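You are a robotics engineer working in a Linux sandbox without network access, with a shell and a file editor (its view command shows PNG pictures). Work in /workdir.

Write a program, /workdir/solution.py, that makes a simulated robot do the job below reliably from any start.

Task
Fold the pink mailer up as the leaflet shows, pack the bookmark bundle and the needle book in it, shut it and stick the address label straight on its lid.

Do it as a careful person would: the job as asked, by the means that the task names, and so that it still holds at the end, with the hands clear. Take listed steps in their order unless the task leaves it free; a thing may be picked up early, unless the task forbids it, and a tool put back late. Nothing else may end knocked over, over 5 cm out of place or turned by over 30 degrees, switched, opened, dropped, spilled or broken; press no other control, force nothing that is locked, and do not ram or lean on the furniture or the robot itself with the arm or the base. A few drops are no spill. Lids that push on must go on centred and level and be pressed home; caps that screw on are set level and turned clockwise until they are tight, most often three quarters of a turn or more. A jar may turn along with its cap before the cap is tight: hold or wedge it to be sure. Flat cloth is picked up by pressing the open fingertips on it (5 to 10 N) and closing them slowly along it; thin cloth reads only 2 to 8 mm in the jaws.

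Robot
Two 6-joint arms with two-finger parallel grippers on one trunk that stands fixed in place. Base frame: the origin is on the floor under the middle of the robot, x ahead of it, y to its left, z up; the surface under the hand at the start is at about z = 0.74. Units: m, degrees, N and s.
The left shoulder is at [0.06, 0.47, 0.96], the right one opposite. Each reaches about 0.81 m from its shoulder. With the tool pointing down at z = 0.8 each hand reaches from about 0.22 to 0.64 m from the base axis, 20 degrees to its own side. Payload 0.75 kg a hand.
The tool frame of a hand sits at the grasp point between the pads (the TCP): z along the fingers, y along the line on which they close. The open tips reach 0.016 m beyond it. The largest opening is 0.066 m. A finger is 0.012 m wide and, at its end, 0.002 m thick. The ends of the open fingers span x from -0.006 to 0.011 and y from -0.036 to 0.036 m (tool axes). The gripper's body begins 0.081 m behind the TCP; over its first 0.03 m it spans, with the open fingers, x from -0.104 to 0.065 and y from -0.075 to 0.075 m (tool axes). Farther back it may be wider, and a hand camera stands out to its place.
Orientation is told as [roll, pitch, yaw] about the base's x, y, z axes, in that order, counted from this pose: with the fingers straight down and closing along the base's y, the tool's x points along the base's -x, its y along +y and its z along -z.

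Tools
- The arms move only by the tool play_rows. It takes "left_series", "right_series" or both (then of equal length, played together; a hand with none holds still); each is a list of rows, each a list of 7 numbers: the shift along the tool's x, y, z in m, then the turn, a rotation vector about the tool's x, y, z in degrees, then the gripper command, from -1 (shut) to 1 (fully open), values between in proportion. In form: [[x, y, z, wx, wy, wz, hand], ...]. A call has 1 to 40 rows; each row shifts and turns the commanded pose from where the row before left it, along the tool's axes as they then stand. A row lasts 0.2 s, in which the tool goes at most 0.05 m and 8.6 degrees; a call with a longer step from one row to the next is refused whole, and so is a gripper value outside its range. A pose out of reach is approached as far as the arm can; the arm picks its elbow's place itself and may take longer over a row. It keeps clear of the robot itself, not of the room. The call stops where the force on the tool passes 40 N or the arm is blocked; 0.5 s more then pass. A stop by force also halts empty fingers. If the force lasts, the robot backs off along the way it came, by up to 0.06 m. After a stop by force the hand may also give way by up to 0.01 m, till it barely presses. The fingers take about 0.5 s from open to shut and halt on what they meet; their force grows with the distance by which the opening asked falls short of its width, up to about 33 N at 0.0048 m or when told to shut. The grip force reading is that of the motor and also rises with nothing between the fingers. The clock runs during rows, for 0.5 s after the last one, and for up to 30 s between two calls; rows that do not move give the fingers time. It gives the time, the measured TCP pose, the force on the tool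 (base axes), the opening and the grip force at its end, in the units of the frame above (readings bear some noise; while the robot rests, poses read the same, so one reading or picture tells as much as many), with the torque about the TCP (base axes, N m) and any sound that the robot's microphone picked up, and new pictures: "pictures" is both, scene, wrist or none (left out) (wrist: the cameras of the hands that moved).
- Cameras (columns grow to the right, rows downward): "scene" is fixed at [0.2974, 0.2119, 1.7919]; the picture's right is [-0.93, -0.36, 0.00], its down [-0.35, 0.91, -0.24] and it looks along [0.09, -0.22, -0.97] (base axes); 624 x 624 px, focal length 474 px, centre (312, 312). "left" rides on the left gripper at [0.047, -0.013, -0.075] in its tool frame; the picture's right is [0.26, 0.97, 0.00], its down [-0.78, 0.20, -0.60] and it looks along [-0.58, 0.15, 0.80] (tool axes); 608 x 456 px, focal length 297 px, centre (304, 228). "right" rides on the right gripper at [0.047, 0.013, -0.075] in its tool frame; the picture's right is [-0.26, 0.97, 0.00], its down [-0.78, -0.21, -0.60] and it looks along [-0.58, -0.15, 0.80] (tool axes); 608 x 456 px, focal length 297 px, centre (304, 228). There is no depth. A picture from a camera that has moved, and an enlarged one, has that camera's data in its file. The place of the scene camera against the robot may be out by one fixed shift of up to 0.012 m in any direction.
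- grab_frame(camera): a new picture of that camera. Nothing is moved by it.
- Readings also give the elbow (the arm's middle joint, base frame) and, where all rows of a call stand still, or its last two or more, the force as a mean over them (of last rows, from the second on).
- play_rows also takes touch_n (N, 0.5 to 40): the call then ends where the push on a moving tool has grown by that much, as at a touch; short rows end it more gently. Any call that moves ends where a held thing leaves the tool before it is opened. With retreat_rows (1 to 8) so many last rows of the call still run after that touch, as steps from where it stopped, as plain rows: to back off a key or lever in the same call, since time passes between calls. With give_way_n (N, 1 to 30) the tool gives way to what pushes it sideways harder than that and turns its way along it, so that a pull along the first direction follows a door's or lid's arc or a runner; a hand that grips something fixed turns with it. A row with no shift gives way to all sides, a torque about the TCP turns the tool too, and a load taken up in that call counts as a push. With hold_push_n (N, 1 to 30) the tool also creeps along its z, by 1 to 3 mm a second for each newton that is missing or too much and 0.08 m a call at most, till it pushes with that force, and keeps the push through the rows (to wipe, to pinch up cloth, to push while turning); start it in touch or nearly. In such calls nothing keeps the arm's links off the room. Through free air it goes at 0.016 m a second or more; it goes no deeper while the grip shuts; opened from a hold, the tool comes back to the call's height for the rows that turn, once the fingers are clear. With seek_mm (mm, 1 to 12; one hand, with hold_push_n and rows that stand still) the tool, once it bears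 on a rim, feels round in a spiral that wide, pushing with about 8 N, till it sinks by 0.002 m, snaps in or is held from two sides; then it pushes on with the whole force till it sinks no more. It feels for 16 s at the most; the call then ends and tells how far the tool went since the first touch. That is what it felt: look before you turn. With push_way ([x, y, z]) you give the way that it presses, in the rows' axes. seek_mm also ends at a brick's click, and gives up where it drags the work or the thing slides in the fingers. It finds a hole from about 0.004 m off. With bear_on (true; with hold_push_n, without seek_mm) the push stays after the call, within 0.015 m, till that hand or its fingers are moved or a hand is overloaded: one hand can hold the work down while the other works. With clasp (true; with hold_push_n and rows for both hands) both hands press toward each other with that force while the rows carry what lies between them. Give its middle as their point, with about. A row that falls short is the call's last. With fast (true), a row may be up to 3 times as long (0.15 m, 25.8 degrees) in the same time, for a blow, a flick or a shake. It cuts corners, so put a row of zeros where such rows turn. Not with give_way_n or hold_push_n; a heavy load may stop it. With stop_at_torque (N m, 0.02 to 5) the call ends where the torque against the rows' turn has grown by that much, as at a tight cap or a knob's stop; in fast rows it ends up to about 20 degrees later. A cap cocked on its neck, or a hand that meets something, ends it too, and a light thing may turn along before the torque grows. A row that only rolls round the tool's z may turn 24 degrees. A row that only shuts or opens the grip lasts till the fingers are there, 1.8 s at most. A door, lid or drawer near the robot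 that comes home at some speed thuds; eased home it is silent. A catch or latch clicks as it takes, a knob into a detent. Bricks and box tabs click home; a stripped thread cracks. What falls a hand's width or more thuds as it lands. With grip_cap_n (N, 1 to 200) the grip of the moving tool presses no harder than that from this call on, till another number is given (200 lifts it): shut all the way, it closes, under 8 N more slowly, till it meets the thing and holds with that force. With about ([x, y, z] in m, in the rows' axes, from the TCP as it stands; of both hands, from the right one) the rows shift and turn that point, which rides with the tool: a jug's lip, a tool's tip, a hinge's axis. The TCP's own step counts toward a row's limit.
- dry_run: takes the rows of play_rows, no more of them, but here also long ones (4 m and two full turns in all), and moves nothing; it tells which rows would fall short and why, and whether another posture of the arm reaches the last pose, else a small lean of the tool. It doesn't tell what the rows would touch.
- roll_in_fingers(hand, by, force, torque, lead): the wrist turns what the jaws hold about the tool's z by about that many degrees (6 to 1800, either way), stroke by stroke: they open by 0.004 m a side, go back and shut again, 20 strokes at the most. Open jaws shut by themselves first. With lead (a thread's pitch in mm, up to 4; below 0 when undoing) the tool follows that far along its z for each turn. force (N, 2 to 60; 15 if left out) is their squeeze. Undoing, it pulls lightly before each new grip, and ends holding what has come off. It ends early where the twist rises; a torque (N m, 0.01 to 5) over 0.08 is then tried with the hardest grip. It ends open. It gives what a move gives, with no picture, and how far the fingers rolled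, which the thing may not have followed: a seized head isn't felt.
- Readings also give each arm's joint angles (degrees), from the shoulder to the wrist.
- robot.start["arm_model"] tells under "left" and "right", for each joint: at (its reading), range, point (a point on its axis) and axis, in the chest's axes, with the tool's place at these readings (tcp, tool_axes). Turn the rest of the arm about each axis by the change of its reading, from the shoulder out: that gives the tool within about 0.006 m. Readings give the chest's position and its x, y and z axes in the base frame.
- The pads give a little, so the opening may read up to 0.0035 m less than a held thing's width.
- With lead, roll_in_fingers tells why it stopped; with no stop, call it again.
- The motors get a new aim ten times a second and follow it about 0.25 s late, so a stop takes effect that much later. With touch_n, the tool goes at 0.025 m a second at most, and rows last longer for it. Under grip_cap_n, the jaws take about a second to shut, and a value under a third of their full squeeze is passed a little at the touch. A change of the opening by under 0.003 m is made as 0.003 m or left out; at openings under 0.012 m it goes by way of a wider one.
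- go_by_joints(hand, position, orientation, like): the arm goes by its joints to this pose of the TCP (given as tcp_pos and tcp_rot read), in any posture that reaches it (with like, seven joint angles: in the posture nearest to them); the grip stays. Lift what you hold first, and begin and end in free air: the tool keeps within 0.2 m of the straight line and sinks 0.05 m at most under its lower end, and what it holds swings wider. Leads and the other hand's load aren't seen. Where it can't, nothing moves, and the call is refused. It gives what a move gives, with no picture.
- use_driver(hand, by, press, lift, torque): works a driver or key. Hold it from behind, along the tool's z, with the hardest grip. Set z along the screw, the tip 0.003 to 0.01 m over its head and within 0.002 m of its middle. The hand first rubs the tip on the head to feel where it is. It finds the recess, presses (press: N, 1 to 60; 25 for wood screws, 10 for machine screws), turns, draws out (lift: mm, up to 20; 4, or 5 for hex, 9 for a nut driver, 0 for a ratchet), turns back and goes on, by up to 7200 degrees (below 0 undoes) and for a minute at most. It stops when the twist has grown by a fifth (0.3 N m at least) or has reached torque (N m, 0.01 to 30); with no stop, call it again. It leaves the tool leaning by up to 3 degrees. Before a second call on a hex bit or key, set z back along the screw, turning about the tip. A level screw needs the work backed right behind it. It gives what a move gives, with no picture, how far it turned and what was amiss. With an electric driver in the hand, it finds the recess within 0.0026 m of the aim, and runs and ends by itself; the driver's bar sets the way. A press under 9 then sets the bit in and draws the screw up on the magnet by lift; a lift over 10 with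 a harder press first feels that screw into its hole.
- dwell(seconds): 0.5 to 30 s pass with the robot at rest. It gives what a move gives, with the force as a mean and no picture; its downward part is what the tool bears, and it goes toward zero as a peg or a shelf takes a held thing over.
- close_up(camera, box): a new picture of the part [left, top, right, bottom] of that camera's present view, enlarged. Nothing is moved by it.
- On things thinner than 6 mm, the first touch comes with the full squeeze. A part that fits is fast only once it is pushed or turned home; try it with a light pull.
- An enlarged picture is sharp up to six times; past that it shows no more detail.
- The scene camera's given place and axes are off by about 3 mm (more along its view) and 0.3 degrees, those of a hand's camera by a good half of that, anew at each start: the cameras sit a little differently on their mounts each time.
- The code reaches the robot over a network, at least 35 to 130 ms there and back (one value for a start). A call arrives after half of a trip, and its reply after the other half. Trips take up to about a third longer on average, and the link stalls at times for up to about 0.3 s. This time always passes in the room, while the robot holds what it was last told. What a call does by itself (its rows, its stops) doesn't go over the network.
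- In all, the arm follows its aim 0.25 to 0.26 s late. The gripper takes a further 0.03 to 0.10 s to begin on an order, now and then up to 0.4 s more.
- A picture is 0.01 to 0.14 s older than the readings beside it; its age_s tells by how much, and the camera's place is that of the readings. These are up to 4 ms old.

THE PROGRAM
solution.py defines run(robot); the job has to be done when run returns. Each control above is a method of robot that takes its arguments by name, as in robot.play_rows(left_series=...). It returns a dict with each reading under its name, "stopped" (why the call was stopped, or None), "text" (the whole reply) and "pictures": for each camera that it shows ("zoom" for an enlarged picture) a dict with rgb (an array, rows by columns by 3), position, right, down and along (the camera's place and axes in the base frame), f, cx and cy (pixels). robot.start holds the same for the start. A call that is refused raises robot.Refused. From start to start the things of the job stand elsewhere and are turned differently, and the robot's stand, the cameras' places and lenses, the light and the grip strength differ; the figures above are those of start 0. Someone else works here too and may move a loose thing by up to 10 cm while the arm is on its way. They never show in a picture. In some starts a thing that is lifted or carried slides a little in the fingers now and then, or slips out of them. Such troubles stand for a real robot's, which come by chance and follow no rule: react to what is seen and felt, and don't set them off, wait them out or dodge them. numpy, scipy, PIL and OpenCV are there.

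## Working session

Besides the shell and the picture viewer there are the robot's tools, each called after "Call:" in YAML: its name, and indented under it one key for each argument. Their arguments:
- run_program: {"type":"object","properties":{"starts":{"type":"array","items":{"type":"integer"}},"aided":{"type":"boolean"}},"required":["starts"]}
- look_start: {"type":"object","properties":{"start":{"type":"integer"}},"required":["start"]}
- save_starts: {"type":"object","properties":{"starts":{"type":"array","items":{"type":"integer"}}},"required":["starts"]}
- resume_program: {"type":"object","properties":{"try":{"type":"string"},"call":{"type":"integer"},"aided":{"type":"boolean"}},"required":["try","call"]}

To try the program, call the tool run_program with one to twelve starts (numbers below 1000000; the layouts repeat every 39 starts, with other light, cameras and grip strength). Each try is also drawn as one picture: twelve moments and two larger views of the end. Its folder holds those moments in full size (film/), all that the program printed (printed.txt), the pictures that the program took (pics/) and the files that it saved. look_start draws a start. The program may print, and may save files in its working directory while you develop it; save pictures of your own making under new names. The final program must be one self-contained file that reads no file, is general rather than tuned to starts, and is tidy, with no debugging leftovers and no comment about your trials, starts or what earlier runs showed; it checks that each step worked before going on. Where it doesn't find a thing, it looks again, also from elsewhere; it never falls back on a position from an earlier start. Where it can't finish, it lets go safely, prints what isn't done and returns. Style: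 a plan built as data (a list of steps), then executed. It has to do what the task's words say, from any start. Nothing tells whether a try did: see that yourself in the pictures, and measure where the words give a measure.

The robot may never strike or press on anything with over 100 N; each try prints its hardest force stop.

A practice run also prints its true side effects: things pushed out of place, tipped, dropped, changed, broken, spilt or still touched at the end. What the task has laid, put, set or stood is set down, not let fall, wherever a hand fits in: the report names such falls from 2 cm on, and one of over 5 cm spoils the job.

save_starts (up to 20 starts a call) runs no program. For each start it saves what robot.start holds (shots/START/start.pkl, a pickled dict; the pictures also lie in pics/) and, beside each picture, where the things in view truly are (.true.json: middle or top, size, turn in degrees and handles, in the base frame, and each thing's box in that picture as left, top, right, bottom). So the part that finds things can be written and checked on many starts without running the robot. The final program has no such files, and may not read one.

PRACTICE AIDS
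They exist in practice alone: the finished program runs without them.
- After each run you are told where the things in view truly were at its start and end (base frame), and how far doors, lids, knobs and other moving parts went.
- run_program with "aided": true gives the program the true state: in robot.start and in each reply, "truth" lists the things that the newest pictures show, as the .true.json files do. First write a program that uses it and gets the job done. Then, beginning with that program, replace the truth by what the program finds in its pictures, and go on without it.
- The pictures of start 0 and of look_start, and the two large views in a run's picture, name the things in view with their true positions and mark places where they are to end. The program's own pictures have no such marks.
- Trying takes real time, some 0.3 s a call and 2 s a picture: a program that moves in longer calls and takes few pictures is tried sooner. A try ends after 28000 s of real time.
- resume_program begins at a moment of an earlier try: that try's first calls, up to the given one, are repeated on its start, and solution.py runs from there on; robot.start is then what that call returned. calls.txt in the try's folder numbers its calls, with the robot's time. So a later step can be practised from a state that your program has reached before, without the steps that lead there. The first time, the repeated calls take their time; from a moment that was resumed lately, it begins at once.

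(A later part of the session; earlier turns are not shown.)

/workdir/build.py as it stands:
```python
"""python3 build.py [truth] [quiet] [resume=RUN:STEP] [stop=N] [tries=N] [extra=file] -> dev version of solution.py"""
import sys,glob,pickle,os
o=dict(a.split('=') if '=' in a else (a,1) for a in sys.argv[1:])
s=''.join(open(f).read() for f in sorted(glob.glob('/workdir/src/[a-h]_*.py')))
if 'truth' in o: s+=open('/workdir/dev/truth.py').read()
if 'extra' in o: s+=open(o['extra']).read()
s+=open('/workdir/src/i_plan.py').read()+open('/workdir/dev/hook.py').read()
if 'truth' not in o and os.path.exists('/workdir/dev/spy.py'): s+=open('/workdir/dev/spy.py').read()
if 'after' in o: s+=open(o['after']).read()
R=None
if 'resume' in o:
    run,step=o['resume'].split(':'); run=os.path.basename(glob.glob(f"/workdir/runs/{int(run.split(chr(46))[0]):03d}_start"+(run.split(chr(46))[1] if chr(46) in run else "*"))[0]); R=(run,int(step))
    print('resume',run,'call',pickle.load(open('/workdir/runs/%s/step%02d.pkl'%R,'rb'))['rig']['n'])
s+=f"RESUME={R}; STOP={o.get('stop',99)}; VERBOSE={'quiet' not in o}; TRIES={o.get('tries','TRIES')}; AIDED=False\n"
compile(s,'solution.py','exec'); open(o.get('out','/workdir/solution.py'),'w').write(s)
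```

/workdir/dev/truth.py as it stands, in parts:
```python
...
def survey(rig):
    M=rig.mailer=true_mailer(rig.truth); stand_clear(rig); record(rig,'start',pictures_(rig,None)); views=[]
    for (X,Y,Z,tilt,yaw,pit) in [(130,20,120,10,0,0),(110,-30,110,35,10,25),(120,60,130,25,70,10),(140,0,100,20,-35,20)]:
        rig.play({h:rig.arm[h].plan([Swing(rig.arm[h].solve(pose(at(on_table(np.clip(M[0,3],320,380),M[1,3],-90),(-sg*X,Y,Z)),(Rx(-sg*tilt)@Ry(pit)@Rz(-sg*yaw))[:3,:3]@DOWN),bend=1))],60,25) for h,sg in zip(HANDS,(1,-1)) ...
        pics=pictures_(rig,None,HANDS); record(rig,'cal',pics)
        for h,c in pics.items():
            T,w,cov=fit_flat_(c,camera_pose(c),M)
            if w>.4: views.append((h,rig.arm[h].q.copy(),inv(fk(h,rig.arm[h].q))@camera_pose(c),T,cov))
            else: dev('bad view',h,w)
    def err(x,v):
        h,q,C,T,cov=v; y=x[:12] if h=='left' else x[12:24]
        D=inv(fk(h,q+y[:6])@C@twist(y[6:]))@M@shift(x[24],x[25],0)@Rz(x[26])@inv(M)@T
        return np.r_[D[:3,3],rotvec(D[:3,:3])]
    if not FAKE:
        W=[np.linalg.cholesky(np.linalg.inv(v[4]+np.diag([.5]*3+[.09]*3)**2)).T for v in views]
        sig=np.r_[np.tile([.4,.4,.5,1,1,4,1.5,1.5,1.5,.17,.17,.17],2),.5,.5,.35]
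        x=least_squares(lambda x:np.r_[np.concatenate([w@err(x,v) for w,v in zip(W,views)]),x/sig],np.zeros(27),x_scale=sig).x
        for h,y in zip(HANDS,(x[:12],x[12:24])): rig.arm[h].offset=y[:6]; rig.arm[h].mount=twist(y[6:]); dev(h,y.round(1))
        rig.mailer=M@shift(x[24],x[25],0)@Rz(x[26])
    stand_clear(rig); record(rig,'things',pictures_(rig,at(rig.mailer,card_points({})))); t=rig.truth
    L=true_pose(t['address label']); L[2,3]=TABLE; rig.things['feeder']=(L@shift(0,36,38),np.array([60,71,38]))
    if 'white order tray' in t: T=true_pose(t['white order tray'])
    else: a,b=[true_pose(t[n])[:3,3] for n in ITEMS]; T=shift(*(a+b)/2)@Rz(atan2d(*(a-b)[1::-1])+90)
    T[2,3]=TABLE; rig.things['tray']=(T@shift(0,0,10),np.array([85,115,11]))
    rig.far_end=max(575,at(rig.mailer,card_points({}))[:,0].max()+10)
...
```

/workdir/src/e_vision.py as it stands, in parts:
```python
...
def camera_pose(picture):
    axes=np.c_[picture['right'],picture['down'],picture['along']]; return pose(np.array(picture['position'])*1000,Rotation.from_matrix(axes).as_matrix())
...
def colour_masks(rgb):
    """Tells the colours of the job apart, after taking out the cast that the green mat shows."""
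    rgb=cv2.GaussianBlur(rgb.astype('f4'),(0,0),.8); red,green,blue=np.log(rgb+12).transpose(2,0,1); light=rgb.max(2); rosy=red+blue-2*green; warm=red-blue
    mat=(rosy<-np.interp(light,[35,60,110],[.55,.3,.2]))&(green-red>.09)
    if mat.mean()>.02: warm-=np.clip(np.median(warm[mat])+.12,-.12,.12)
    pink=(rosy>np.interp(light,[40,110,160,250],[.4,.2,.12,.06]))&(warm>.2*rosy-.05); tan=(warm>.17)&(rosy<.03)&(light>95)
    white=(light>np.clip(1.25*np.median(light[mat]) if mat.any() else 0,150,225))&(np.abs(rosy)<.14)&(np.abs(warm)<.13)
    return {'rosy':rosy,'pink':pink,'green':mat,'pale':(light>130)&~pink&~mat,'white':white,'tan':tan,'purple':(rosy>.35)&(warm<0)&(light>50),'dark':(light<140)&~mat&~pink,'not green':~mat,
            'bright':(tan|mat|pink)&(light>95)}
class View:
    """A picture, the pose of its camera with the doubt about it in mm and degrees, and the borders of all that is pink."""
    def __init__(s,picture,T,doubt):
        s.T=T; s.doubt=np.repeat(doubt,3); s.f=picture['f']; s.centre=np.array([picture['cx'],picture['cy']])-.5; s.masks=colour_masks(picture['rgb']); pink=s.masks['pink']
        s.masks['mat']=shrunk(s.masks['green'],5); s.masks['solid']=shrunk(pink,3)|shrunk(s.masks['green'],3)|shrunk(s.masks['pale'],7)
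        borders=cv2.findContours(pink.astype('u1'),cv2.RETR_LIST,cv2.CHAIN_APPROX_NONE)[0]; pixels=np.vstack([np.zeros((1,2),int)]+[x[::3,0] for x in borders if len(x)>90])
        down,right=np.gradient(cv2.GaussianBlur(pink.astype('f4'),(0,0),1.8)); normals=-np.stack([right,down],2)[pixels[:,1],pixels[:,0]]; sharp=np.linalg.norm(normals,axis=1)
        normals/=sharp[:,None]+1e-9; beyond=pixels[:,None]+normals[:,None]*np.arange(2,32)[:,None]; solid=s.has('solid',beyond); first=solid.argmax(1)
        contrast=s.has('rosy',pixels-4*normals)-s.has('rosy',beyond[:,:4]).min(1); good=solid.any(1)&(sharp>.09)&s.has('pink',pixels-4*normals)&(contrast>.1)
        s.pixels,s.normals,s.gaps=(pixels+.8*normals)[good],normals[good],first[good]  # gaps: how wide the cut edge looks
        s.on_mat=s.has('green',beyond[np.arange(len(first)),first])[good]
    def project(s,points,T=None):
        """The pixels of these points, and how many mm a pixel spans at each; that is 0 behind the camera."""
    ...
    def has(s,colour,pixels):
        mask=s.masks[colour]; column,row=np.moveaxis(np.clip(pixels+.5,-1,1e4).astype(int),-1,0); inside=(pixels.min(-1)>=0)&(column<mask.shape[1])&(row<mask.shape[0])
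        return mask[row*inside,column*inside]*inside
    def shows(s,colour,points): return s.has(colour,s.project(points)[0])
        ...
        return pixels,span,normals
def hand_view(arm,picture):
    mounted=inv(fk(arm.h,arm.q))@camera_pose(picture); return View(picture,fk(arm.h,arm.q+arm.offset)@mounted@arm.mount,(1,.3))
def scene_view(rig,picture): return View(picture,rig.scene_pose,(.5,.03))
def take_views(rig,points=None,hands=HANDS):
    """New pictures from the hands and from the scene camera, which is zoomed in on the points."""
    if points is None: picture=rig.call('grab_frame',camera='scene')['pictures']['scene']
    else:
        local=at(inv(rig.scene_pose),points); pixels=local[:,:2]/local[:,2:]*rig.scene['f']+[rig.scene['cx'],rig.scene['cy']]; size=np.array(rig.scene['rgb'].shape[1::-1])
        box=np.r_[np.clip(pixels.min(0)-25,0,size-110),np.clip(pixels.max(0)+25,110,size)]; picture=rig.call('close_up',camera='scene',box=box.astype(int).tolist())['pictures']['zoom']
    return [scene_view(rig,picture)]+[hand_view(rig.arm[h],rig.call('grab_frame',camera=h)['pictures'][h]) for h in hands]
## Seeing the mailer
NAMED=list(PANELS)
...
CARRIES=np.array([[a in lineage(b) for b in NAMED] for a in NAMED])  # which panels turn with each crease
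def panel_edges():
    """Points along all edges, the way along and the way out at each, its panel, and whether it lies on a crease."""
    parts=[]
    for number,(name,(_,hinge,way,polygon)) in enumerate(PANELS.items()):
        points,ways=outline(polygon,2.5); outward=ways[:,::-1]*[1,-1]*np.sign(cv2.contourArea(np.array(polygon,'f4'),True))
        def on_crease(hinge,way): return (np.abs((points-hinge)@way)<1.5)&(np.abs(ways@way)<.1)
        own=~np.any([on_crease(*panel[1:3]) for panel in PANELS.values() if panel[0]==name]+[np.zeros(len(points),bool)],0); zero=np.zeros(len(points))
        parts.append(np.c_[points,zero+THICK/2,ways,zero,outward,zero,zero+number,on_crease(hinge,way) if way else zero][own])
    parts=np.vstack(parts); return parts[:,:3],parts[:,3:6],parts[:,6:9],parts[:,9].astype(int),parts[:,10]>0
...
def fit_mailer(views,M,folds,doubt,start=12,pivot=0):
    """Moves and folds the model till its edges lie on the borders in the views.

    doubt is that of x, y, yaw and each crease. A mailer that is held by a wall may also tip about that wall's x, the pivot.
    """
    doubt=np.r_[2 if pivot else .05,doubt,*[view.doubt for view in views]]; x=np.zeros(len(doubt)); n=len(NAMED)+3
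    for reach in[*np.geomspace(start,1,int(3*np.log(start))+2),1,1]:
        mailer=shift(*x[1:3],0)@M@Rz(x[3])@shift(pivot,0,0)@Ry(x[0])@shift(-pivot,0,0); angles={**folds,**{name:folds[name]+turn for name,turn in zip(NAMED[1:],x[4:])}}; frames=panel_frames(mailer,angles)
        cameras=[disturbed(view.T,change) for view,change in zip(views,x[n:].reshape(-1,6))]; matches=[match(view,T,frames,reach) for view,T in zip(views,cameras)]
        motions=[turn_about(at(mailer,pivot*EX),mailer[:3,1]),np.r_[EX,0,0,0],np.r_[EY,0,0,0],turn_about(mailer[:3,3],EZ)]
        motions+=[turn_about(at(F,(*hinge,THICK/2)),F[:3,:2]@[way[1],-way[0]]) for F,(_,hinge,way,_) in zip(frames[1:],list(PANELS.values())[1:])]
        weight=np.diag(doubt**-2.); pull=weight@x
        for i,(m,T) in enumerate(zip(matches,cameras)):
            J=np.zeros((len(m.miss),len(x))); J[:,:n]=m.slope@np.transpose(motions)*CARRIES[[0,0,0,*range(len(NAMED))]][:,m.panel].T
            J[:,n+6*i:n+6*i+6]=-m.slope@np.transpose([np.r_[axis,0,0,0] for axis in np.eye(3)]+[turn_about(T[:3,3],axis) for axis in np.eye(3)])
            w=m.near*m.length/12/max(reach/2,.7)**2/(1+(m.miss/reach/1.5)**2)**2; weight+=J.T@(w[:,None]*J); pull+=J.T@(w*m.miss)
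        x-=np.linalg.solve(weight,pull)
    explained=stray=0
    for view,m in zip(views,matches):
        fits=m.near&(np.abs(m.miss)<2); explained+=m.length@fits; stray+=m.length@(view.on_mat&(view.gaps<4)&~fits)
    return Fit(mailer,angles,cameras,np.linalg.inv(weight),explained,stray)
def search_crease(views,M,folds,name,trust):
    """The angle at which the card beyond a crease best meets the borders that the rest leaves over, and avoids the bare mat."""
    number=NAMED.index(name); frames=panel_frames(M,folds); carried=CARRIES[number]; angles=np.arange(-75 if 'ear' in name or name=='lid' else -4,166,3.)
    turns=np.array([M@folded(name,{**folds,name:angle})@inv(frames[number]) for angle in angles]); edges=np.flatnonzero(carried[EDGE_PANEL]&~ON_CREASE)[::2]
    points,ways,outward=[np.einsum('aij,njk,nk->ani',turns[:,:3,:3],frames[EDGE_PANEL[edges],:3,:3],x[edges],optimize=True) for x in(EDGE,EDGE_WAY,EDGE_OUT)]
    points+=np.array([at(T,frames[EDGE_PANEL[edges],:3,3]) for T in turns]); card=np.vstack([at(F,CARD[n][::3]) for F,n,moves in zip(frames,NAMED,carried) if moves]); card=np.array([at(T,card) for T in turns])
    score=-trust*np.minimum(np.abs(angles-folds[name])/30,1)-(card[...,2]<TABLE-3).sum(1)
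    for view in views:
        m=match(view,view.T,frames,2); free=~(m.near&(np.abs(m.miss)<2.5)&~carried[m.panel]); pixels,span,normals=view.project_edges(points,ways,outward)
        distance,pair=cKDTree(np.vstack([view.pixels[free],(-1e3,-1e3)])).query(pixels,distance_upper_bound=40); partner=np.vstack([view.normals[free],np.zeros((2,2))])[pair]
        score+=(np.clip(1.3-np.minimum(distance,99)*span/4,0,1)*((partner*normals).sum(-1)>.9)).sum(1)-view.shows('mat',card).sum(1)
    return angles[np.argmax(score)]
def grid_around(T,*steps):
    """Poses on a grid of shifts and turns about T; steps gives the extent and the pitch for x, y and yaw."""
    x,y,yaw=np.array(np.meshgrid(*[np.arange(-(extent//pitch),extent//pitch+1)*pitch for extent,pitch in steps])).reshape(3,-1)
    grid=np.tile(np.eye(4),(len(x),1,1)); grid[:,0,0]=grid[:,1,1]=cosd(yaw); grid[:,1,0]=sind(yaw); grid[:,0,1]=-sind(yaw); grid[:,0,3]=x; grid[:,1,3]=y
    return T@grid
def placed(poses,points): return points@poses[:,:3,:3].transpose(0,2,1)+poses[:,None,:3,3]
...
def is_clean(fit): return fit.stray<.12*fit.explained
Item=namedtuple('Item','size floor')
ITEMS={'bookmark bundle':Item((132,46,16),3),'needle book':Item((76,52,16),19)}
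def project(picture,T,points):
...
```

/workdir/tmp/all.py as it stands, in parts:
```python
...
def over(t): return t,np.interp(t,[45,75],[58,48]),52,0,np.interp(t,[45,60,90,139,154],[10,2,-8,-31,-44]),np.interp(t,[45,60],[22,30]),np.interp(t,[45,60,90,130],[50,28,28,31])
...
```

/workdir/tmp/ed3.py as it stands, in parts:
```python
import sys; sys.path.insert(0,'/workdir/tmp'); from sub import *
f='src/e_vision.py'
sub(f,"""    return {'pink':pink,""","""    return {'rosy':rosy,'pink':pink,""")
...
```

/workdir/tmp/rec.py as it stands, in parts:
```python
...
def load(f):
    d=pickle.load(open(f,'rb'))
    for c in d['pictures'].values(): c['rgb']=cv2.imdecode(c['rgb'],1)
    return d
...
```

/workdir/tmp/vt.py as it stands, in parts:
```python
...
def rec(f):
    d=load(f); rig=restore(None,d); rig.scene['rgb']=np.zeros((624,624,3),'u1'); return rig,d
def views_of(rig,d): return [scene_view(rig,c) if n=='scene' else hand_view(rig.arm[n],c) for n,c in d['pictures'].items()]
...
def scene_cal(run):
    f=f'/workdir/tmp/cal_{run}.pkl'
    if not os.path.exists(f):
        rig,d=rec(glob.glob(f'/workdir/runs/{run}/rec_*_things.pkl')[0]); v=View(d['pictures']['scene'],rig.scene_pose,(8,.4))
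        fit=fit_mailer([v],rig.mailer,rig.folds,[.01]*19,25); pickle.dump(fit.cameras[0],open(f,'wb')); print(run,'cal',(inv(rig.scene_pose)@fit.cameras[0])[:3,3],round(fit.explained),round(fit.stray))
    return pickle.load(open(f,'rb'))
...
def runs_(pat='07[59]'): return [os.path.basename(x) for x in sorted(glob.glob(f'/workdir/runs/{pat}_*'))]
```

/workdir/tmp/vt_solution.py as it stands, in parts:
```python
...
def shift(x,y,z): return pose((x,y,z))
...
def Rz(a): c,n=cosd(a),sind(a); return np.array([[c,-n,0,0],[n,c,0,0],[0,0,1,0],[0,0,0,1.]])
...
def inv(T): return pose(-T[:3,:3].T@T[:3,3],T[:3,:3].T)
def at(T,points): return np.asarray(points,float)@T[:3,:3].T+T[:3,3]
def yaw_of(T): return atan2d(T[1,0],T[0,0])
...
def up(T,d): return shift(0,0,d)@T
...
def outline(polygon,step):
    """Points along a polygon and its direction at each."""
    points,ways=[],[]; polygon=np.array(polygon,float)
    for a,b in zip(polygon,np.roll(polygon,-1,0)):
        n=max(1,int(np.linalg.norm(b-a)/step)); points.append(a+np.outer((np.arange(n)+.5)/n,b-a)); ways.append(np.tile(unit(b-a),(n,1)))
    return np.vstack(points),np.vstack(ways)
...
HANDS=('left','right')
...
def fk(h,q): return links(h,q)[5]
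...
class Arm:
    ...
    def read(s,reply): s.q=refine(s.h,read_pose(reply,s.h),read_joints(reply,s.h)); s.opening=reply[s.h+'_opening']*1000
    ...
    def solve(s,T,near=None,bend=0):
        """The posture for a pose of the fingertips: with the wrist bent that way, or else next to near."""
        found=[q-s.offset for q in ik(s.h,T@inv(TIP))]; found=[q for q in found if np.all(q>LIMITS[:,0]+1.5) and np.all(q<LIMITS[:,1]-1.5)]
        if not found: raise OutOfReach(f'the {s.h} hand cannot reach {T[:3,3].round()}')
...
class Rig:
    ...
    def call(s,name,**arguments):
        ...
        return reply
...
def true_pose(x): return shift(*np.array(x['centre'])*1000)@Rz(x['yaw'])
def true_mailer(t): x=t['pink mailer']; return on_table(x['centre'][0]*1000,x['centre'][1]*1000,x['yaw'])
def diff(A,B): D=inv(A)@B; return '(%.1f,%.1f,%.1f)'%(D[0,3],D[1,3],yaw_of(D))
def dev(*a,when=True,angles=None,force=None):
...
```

View /workdir/tmp/sheet.png

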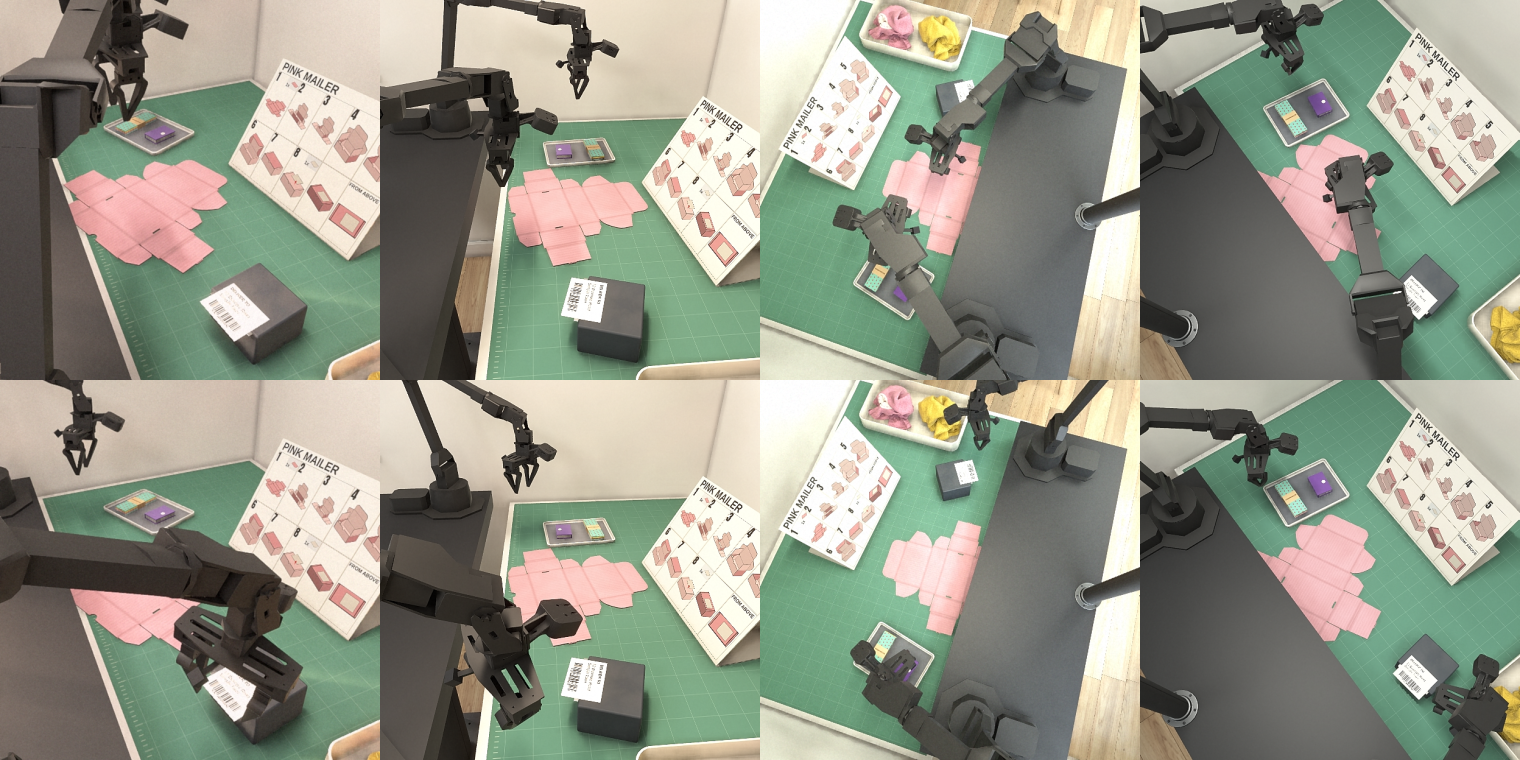

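```bash
cd /workdir; cat tmp/sub.py; sed -i "s#src/\[a-h\]_\*.py#src/[a-h]*_*.py#" build.py; sed -i "s#ea_find#ee_find#" tmp/vt.py
python3 - <<'E'
import sys; sys.path.insert(0,'tmp')
p='src/e_vision.py'; s=open(p).read()
def sub(a,b):
    global s
    assert s.count(a)==1,(s.count(a),a); s=s.replace(a,b)
i=s.index('Item=namedtuple'); s=s[:i]
sub("return {'rosy':rosy,","return {'any':light>=0,'light':light,'rosy':rosy,")
sub("        s.on_mat=s.has('green',beyond[np.arange(len(first)),first])[good]\n","        behind=beyond[np.arange(len(first)),first]; s.on_mat=(s.has('green',behind)&(s.has('light',behind)<s.has('light',pixels-4*normals)))[good]\n")
sub("def hand_view(arm,picture):\n    mounted=inv(fk(arm.h,arm.q))@camera_pose(picture); return View(picture,fk(arm.h,arm.q+arm.offset)@mounted@arm.mount,(1,.3))",
"def hand_view(arm,picture):\n    mounted=inv(fk(arm.h,arm.q))@camera_pose(picture); return View(picture,fk(arm.h,arm.q+arm.offset)@mounted@arm.mount,(1,.3))")
sub("""def take_views(rig,points=None,hands=HANDS):
    \"\"\"New pictures from the hands and from the scene camera, which is zoomed in on the points.\"\"\"
    if points is None: picture=rig.call('grab_frame',camera='scene')['pictures']['scene']
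    else:
        local=at(inv(rig.scene_pose),points); pixels=local[:,:2]/local[:,2:]*rig.scene['f']+[rig.scene['cx'],rig.scene['cy']]; size=np.array(rig.scene['rgb'].shape[1::-1])
        box=np.r_[np.clip(pixels.min(0)-25,0,size-110),np.clip(pixels.max(0)+25,110,size)]; picture=rig.call('close_up',camera='scene',box=box.astype(int).tolist())['pictures']['zoom']
    return [scene_view(rig,picture)]+[hand_view(rig.arm[h],rig.call('grab_frame',camera=h)['pictures'][h]) for h in hands]
""","""def view_from(rig,h): return hand_view(rig.arm[h],rig.call('grab_frame',camera=h)['pictures'][h])
def take_views(rig,points,hands=HANDS):
    \"\"\"New pictures from the scene camera, zoomed in on the points, and from these hands.\"\"\"
    local=at(inv(rig.scene_pose),points); pixels=local[:,:2]/local[:,2:]*rig.scene['f']+[rig.scene['cx'],rig.scene['cy']]; size=np.array(rig.scene['rgb'].shape[1::-1])
    box=np.r_[np.clip(pixels.min(0)-25,0,size-110),np.clip(pixels.max(0)+25,110,size)]; picture=rig.call('close_up',camera='scene',box=box.astype(int).tolist())['pictures']['zoom']
    return [scene_view(rig,picture)]+[view_from(rig,h) for h in hands]
""")
sub("def panel_edges():","""def crease_range(name):
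    ranges={'ear':(-80,168),'lid':(-75,92),'outer':(-4,100),'top':(-4,112),'inner':(-4,112),'tuck':(-10,130),'wing':(-10,165)}
    return ranges.get(name.split()[-1],(-4,165))
def panel_edges():""")
sub("x=np.zeros(len(doubt)); n=len(NAMED)+3\n","x=np.zeros(len(doubt)); n=len(NAMED)+3\n    free=np.transpose([np.subtract(crease_range(name),folds[name]) for name in NAMED[1:]])\n")
sub("        x-=np.linalg.solve(weight,pull)\n","""        over=np.zeros(len(x)); over[4:n]=x[4:n]-np.clip(x[4:n],*free); weight+=np.diag(over!=0); x-=np.linalg.solve(weight,pull+over)
""")
sub("angles=np.arange(-75 if 'ear' in name or name=='lid' else -4,166,3.)","angles=np.arange(*crease_range(name),3.)")
s+='''## Seeing the other things
Patch=namedtuple('Patch','colour size depth y',defaults=(0,0))  # the top of a block of one colour
PATCHES={'bookmark bundle':[Patch('tan',(32,46)),Patch('bright',(132,46),16)],'needle book':[Patch('purple',(76,52),16)],'tray':[Patch('not green',(170,230),13)],
         'label':[Patch('white',(90,70))],'feeder':[Patch('white',(90,70)),Patch('dark',(120,118),75,48)]}
CORNERS=np.array([(-1,-1,0),(1,-1,0),(1,1,0),(-1,1,0)])
def around(T,distance): return at(T,distance*CORNERS)
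def outline_seen(view,poses,name,inset):
    """For each pose of a thing, the share of its outline along which its colour is seen inside and not outside."""
    shares=[]
    for colour,size,depth,y in PATCHES[name]:
        points,ways=outline(CORNERS[:,:2]*size/2+[0,y],min(size)/(3 if inset>5 else 9)); inward=ways[:,::-1]*[-1,1]
        inside,outside=[[view.project(placed(poses,np.c_[points+d*inward,np.full(len(points),z)]))[0] for z in {0,-depth}] for d in(inset,-inset)]
        shown=[view.has(colour,np.array(pixels)).all(0) for pixels in(inside,outside)]
        shares.append(((1.*shown[0]-shown[1])*view.has('any',outside[0])).mean(1))
    return np.mean(shares,0)
def search_thing(views,name,T,extent,turn):
    """The pose in the plane of T at which the views best show a thing's top, and the most of its outline that one shows."""
    for reach,angle,pitch,step in((extent,turn,8,10),(10,10,2.5,2.5),(3,3,.75,.75)):
        poses=grid_around(T,(reach,pitch),(reach,pitch),(angle,step)); scores=sum(outline_seen(view,poses,name,max(.8*pitch,1.2)) for view in views)
        best=inv(T)@np.average(poses,0,np.exp((scores-scores.max())/(.02 if pitch<5 else 1e-4))); T=T@shift(*best[:2,3],0)@Rz(yaw_of(best))
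    return T,max(outline_seen(view,T[None],name,3)[0] for view in views)
'''
open(p,'w').write(s)
E
cat > tmp/w1.py <<'E'
from vt import *
import collections
def tp(rig,n):
    x=rig.truth.get(n); return None if x is None else true_pose(x)
rng=np.random.default_rng(0); kinds=sys.argv[1].split(',')
def err(T,F,sym=180): D=inv(T)@F; return np.array([D[0,3],D[1,3],(yaw_of(D)+sym/2)%sym-sym/2])
for run in runs_():
  S=scene_cal(run); out=[]
  for kind in kinds:
    for f in sorted(glob.glob(f'/workdir/runs/{run}/rec_*_{kind}.pkl')):
        rig,d=rec(f); rig.scene_pose=S; V=views_of(rig,d); t=time.time(); R=[]
        if kind=='start':
            for n,tn,T0,ext,vs in(('bookmark bundle',)*2+(shift(400,330,761),260,V[:2]),('needle book',)*2+(shift(400,330,761),260,V[:2]),('feeder','address label',shift(400,-330,815.3)@Rz(-90),260,V[::2]),('tray','white order tray',shift(400,330,753),260,V[:2])):
                F,q=search_thing(vs,n,T0,ext,90); T=tp(rig,tn); R.append((n[:4],None if T is None else err(T,F,360 if n=='feeder' else 180),q))
        elif kind in('item','hover','carry','packed'):
            n=d['name']; T=up(tp(rig,n),8); T0=T@shift(*rng.normal(0,5,2),0)@Rz(rng.normal(0,3))
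            F,q=search_thing(V[:2] if kind=='item' else V[1:2],n,T0,60,30); R.append((kind[:2]+' '+n[:4],err(T,F),q))
        else:
            T=up(tp(rig,'address label'),.3); T0=T@shift(*rng.normal(0,5,2),0)@Rz(rng.normal(0,3))
            F,q=search_thing(dict(label=V[::2],labelhover=V[2:],labelon=V[:2])[kind],'feeder' if kind=='label' else 'label',T0,40,20); R.append((kind[5:],err(T,F),q))
        out+=['%s %s %.2f'%(n,'-' if e is None else '(%.1f,%.1f,%.1f)'%tuple(e),q) for n,e,q in R]
  if out: print(run[1:].replace('_start','.'),' | '.join(out),'t%.1f'%(time.time()-t))
E
touch src/ee_find.py; cat > src/ee_find.py <<'E'
## Finding things
Item=namedtuple('Item','size floor')
ITEMS={'bookmark bundle':Item((132,46,16),3),'needle book':Item((76,52,16),19)}
E
sed -i "s#(\[\] if os.path.exists('/workdir/src/ee_find.py') else \['truth'\])#([] if os.path.exists('/workdir/dev/spy.py') else ['truth'])#" tmp/vt.py
cat >> dev/truth.py <<'E'
def project(picture,T,points):
    d=(points-T[:3,3])@T[:3,:3]; return d[...,:2]/np.maximum(d[...,2:],1)*picture['f']+[picture['cx']-.5,picture['cy']-.5]
E
cd tmp; python3 w1.py start
```

```text
def sub(p,a,b):
    p=p if p[0]=='/' else '/workdir/'+p; s=open(p).read(); assert s.count(a)==1,(p,s.count(a),a); open(p,'w').write(s.replace(a,b))
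def cut(p,a,b,new):
    """replace from the start of a up to (not including) b"""
    p='/workdir/'+p; s=open(p).read(); assert s.count(a)==1,(p,s.count(a),a); i=s.index(a); j=s.index(b,i+1) if b else len(s); open(p,'w').write(s[:i]+new+s[j:])
75.10 book (-0.8,3.4,-1.4) 0.52 | need (11.9,-7.4,-0.6) 0.77 | feed (4.2,1.2,-1.1) 0.40 | tray (1.9,1.1,0.2) 0.81 t5.3
75.17 book (-0.1,-1.5,2.9) 0.55 | need (-1.0,-0.8,-0.4) 0.95 | feed (-0.2,-0.6,-0.1) 0.66 | tray (-1.1,-2.4,7.0) 0.81 t5.2
75.2 book (-0.9,-4.3,0.7) 0.51 | need (-1.7,-1.7,-0.7) 0.98 | feed (-0.5,-1.7,-0.6) 0.61 | tray (-1.7,-0.5,0.0) 1.00 t5.2
75.24 book (-0.7,4.9,89.0) 0.19 | need (22.0,7.4,-86.2) 0.23 | feed (12.7,2.0,0.8) 0.36 | tray (2.2,-8.1,76.0) 0.07 t5.3
75.3 book (1.8,1.9,-2.7) 0.44 | need (2.4,0.8,0.5) 0.95 | feed (-1.1,1.2,1.0) 0.59 | tray (2.9,2.7,-0.2) 0.81 t5.7
75.33 book (-0.5,-3.3,-0.0) 0.46 | need (-0.1,-4.7,-3.7) 1.00 | feed (-0.6,-1.2,3.1) 0.53 | tray (0.6,-0.1,-0.5) 0.69 t5.5
79.10 book (-0.9,4.6,0.1) 0.51 | need (11.6,-7.5,0.6) 0.73 | feed (4.1,1.1,-0.7) 0.42 | tray (2.0,0.7,0.4) 0.81 t5.1
79.12 book (0.7,-2.9,-0.8) 0.75 | need (-7.0,-13.2,88.5) 0.25 | feed (-2.8,1.8,-1.2) 0.49 | tray (8.5,5.1,81.3) 0.00 t5.2
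79.17 book (-0.2,-0.1,1.5) 0.56 | need (-1.0,-0.4,0.6) 0.91 | feed (-0.2,-0.9,-0.3) 0.64 | tray (-1.2,-2.5,7.0) 0.76 t5.1
79.21 book (-0.1,-0.7,-0.3) 0.62 | need (-1.9,0.8,-0.0) 0.84 | feed (5.0,-4.7,2.9) 0.57 | tray (-1.1,0.6,-0.2) 0.76 t5.1
79.28 book (0.5,3.1,-3.0) 0.44 | need (3.1,7.5,0.1) 1.00 | feed (0.3,-2.2,-0.4) 0.60 | tray (4.5,8.6,0.8) 0.74 t5.2
79.33 book (-0.6,-3.1,-0.3) 0.46 | need (0.0,-4.4,-3.6) 1.00 | feed (-0.6,-1.3,3.0) 0.52 | tray (0.4,0.2,-0.6) 0.69 t5.1
79.36 book (-1.8,8.7,2.8) 0.64 | need (4.1,12.3,4.8) 0.66 | feed (-0.6,-4.4,-0.6) 0.67 | tray (-2.8,-2.5,-0.6) 0.79 t5.0
79.5 book (-1.2,-14.7,5.4) 0.54 | need (-0.9,0.6,0.5) 1.00 | feed (-1.1,2.4,-0.0) 0.68 | tray (-1.3,-0.3,0.9) 0.90 t5.2
```

```bash
cd /workdir/tmp; python3 - <<'E'
from sub import *
sub('src/e_vision.py',"best=inv(T)@np.average(poses,0,np.exp((scores-scores.max())/(.02 if pitch<5 else 1e-4)));","best=inv(T)@(poses[np.argmax(scores)] if pitch>5 else np.average(poses,0,np.exp((scores-scores.max())/.02)));")
sub('tmp/w1.py',"        if kind=='start':\n","        if kind=='start':\n            r2,d2=rec(glob.glob(f'/workdir/runs/{run}/rec_*_things.pkl')[0]); V[1:]=views_of(r2,d2)[1:]\n")
E
(python3 w1.py start > o1.txt &); sleep 3; python3 w1.py item,hover,carry,packed; python3 w1.py label,labelhover,labelon; sleep 30; cat o1.txt
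```

```text
75.2 it book (-0.8,-0.9,1.2) 0.81 | it need (-2.1,-1.0,0.8) 0.98 | ho book (-1.7,1.0,0.1) 0.88 | ho need (-3.3,0.2,0.4) 0.95 | ca book (1.5,0.9,1.9) 0.62 | ca need (-1.0,-1.5,-0.1) 0.91 | pa book (1.9,0.7,0.6) 0.58 | pa need (-2.0,-0.4,-0.3) 0.73 t0.0
75.24 it book (-1.8,-1.7,1.1) 0.63 | it need (-0.4,-0.4,0.4) 0.50 | ho book (0.9,0.8,0.5) 0.82 | ho need (-0.5,1.1,0.3) 1.00 | ca book (0.6,-0.6,1.3) 0.70 | ca need (1.9,-0.4,0.5) 0.89 | pa book (1.2,0.3,1.2) 0.65 | pa need (0.8,1.2,0.6) 0.82 t0.0
75.3 it book (2.9,0.1,0.5) 0.78 | it need (2.2,0.3,-1.2) 0.95 | ho book (2.7,1.3,0.1) 0.82 | ho need (2.4,1.0,-0.1) 0.93 | ca book (-0.7,-2.0,3.5) 0.53 | ca need (-1.2,-1.4,0.5) 0.86 | pa book (-1.4,-1.5,1.3) 0.60 | pa need (-1.1,-2.4,1.0) 0.75 t0.0
79.10 it book (-1.1,0.5,-0.7) 0.60 | it need (-0.0,-1.9,0.1) 0.77 | ho book (-1.8,2.8,0.8) 0.86 | ho need (-2.5,1.4,0.2) 1.00 | ca book (-2.2,3.5,3.8) 0.57 | ca need (-1.2,3.6,1.1) 0.91 | pa book (-0.4,3.8,1.5) 0.61 | pa need (-1.8,3.9,0.6) 0.82 t0.0
79.12 it book (-0.7,-0.8,0.4) 0.80 | it need (-0.6,-0.4,-0.3) 0.98 | ho book (-0.4,1.6,0.6) 0.86 | ho need (-0.0,1.7,0.2) 1.00 | ca book (-1.0,1.3,7.8) 0.49 | ca need (0.5,2.1,0.0) 0.91 | pa book (-1.1,1.3,0.5) 0.65 | pa need (-1.5,1.8,-0.5) 0.77 t0.0
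79.17 it book (-1.3,-3.6,-1.0) 0.54 | it need (-1.0,-0.2,-0.5) 0.84 | ho book (-0.2,-1.7,0.3) 0.82 | ho need (-0.2,0.5,-0.3) 0.98 | ca book (0.8,-1.9,-3.2) 0.55 | ca need (-1.5,0.8,-0.5) 0.84 | pa book (-0.7,-2.0,-0.7) 0.48 | pa need (0.6,1.7,0.4) 0.93 t0.0
79.21 it book (-0.9,-0.1,-0.1) 0.86 | it need (-1.0,0.2,-0.8) 0.80 | ho book (-1.1,0.0,-0.3) 0.82 | ho need (-0.6,1.8,-0.5) 0.98 | ca book (0.3,-1.6,0.9) 0.71 | ca need (-0.9,1.1,0.4) 0.86 | pa book (0.6,-1.9,1.1) 0.62 | pa need (-0.5,1.0,0.4) 0.89 t0.0
79.28 it book (-1.3,-0.1,0.1) 0.89 | it need (-1.6,0.7,0.3) 1.00 | ho book (-0.6,1.3,-0.1) 0.85 | ho need (-1.0,0.9,0.1) 0.98 | ca book (-1.0,1.3,1.1) 0.64 | ca need (-0.1,-1.4,0.2) 0.89 | pa book (-0.6,2.5,1.0) 0.64 | pa need (1.4,-2.8,0.4) 0.84 t0.0
79.33 it book (1.1,2.4,-3.2) 0.57 | it need (1.6,1.0,-0.4) 1.00 | ho book (1.5,0.6,-0.2) 0.80 | ho need (0.3,0.6,-0.5) 1.00 | ca book (-1.0,-0.6,1.4) 0.73 | ca need (0.6,-0.0,0.3) 0.91 | pa book (-0.2,0.1,-0.8) 0.68 | pa need (-0.7,-0.2,0.1) 0.86 t0.0
79.36 it book (-2.0,-3.4,-0.4) 0.79 | it need (-3.3,-3.8,-0.9) 0.98 | ho book (-2.4,-5.1,-0.7) 0.82 | ho need (-4.6,-6.4,-0.9) 0.93 | ca book (-1.5,-1.9,5.7) 0.56 | ca need (-0.5,-2.3,0.1) 0.91 | pa book (-2.5,-0.1,-0.3) 0.65 | pa need (-2.2,0.3,-1.5) 0.73 t0.0
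79.5 it book (-1.5,1.1,0.7) 0.86 | it need (-2.0,1.5,0.5) 1.00 | ho book (1.1,0.7,0.7) 0.46 | ho need (0.1,0.2,0.5) 1.00 | ca book (1.1,-1.1,0.6) 0.57 | ca need (2.5,-1.4,0.0) 0.89 | pa book (1.8,0.5,1.2) 0.63 | pa need (1.6,0.1,-0.5) 0.77 t0.0
75.2  (0.1,-1.7,-0.9) 0.62 | hover (-1.5,-0.5,-0.3) 0.62 | on (0.1,0.6,-0.9) 0.90 | on (1.4,0.5,-0.6) 0.40 t0.0
75.24  (-4.0,1.9,1.3) 0.72 | hover (0.4,2.5,0.2) 0.55 | on (-2.4,0.1,0.7) 0.65 | on (-1.3,1.5,1.1) 1.00 t0.0
75.3  (-1.8,1.2,-0.1) 0.62 | hover (-1.4,1.2,0.5) 0.47 | on (-0.3,-0.1,-0.1) 0.90 | on (-0.1,-1.7,0.4) 0.40 t0.0
79.10  (-0.0,1.3,0.6) 0.35 | hover (1.8,-0.9,1.4) 0.50 | on (-1.2,-14.2,1.5) 0.40 | on (0.4,-3.0,-0.5) 0.60 t0.0
79.12  (0.2,0.6,-1.0) 0.67 | hover (1.3,-0.0,0.3) 0.47 | on (-0.5,0.9,-0.8) 0.90 | on (1.5,-1.1,-0.6) 0.53 t0.0
79.17  (-0.6,-1.0,0.1) 0.75 | hover (1.7,0.8,-0.2) 0.57 | on (0.9,-0.9,-0.5) 0.88 | on (0.1,-22.2,-0.3) 0.45 t0.0
79.21  (0.7,0.1,-1.2) 0.75 | hover (1.5,0.6,-0.4) 0.60 | on (1.2,0.6,-0.3) 0.93 | on (0.8,0.3,0.1) 0.47 t0.0
79.28  (1.7,-1.4,-0.5) 0.65 | hover (-2.7,-1.2,-0.6) 0.97 | on (-0.6,-2.8,2.3) 0.57 t0.0
79.33  (0.4,-0.3,0.8) 0.71 | hover (0.7,-1.2,0.3) 0.65 | on (0.4,-16.2,0.8) 0.45 | on (0.9,-17.9,1.4) 0.45 t0.0
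79.36  (-0.1,-3.8,-0.7) 0.75 |  (0.1,-3.6,-0.1) 0.79 | hover (-7.2,-4.3,-1.1) 0.57 | hover (-7.1,-4.7,-0.7) 0.78 t0.0
79.5  (-0.8,2.4,-0.4) 0.74 | hover (-1.5,3.5,-0.1) 0.55 | on (-1.1,0.3,-0.2) 0.75 | on (0.7,-33.1,1.7) 0.28 t0.0
```

```bash
cd /workdir/tmp; sleep 20; cat o1.txt; cat > w2.py <<'E'
from vt import *
# masks of a record
run,n=sys.argv[1:3]; ims=[]
for a in sys.argv[1:]:
    run,n,cam,col=a.split(':'); run=glob.glob(f'/workdir/runs/0{run.split(".")[0]}_start{run.split(".")[1]}')[0]
    f=sorted(glob.glob(f'{run}/rec_*_{n.rstrip("+")}.pkl'))[-1 if n[-1]=='+' else 0]; d=load(f); c=d['pictures'][cam]; m=colour_masks(c['rgb'])
    im=c['rgb'][...,::-1]; mm=np.zeros_like(im)
    for i,k in enumerate(col.split(',')): mm[...,2-i]=255*m[k.replace('_',' ')]
    x=np.vstack([im,mm]); ims.append(cv2.resize(x,None,fx=600/x.shape[0],fy=600/x.shape[0],interpolation=cv2.INTER_AREA))
cv2.imwrite('sheet.png',np.hstack(ims))
E
python3 w2.py 79.12:carry:left:tan,bright 79.17:item:scene:tan,bright 79.12:labelhover:right:white,dark 79.10:label:scene:white,dark 79.33:labelon:scene:white 79.12:labelheld:right:white
```

```text
75.10 book (-1.3,1.9,0.7) 0.48 | need (-0.5,-1.3,0.0) 0.84 | feed (-1.2,0.9,-0.0) 0.55 | tray (1.4,1.3,0.2) 0.83 t5.5
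75.17 book (-0.9,-2.7,2.1) 0.58 | need (-0.6,-0.7,-0.3) 0.91 | feed (-0.6,-0.6,-0.2) 0.64 | tray (0.3,-1.0,-0.0) 0.86 t5.7
75.2 book (-0.3,-1.3,-1.5) 0.77 | need (-1.5,-1.5,-0.2) 0.98 | feed (-0.3,-1.0,-0.3) 0.55 | tray (-2.6,-0.4,-0.2) 1.00 t5.9
75.24 book (-1.5,0.5,0.2) 0.55 | need (-1.2,0.5,1.6) 0.59 | feed (-3.4,1.7,1.7) 0.72 | tray (-0.9,-1.7,1.0) 0.64 t6.2
75.3 book (2.9,-0.4,2.4) 0.48 | need (3.0,-0.1,-0.1) 0.95 | feed (-2.0,1.3,-0.6) 0.59 | tray (2.5,-0.5,-0.2) 0.93 t6.5
75.33 book (1.8,1.3,-0.5) 0.68 | need (2.2,0.9,-0.1) 1.00 | feed (0.1,-0.2,0.8) 0.55 | tray (2.1,0.3,-0.1) 0.67 t6.0
79.10 book (-0.9,2.9,1.6) 0.51 | need (0.1,-1.4,-1.1) 0.77 | feed (-1.2,0.9,-0.1) 0.52 | tray (1.5,1.2,0.4) 0.83 t6.0
79.12 book (-0.7,-0.7,1.3) 0.72 | need (-0.3,-0.3,0.1) 0.95 | feed (-0.2,1.4,-1.1) 0.50 | tray (-0.4,-0.5,0.0) 0.98 t6.0
79.17 book (-1.4,-1.5,0.0) 0.60 | need (-0.9,-0.3,-0.3) 0.91 | feed (-0.5,-1.1,-0.2) 0.68 | tray (-0.1,-0.6,-0.4) 0.83 t6.3
79.21 book (0.0,-0.8,-0.9) 0.65 | need (-0.8,0.5,-0.1) 0.82 | feed (-0.7,0.2,0.4) 0.60 | tray (-1.2,0.1,-0.3) 0.74 t6.2
79.28 book (-1.1,1.0,-0.4) 0.73 | need (-1.9,-0.8,-0.4) 1.00 | feed (1.4,-1.3,-0.7) 0.61 | tray (-1.4,0.2,-0.5) 0.74 t5.8
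79.33 book (1.6,1.2,-1.0) 0.66 | need (2.1,0.9,-0.2) 1.00 | feed (0.1,-0.2,0.9) 0.56 | tray (2.3,0.1,0.1) 0.67 t5.9
79.36 book (-1.9,-4.2,-1.1) 0.80 | need (-3.2,-4.1,-1.2) 0.82 | feed (0.4,-4.1,-0.5) 0.70 | tray (-1.5,-4.1,0.0) 0.76 t5.9
79.5 book (-1.6,2.2,1.2) 0.65 | need (-1.2,1.3,0.1) 1.00 | feed (-1.2,2.5,-0.1) 0.68 | tray (-1.7,0.6,0.5) 0.90 t6.2
```

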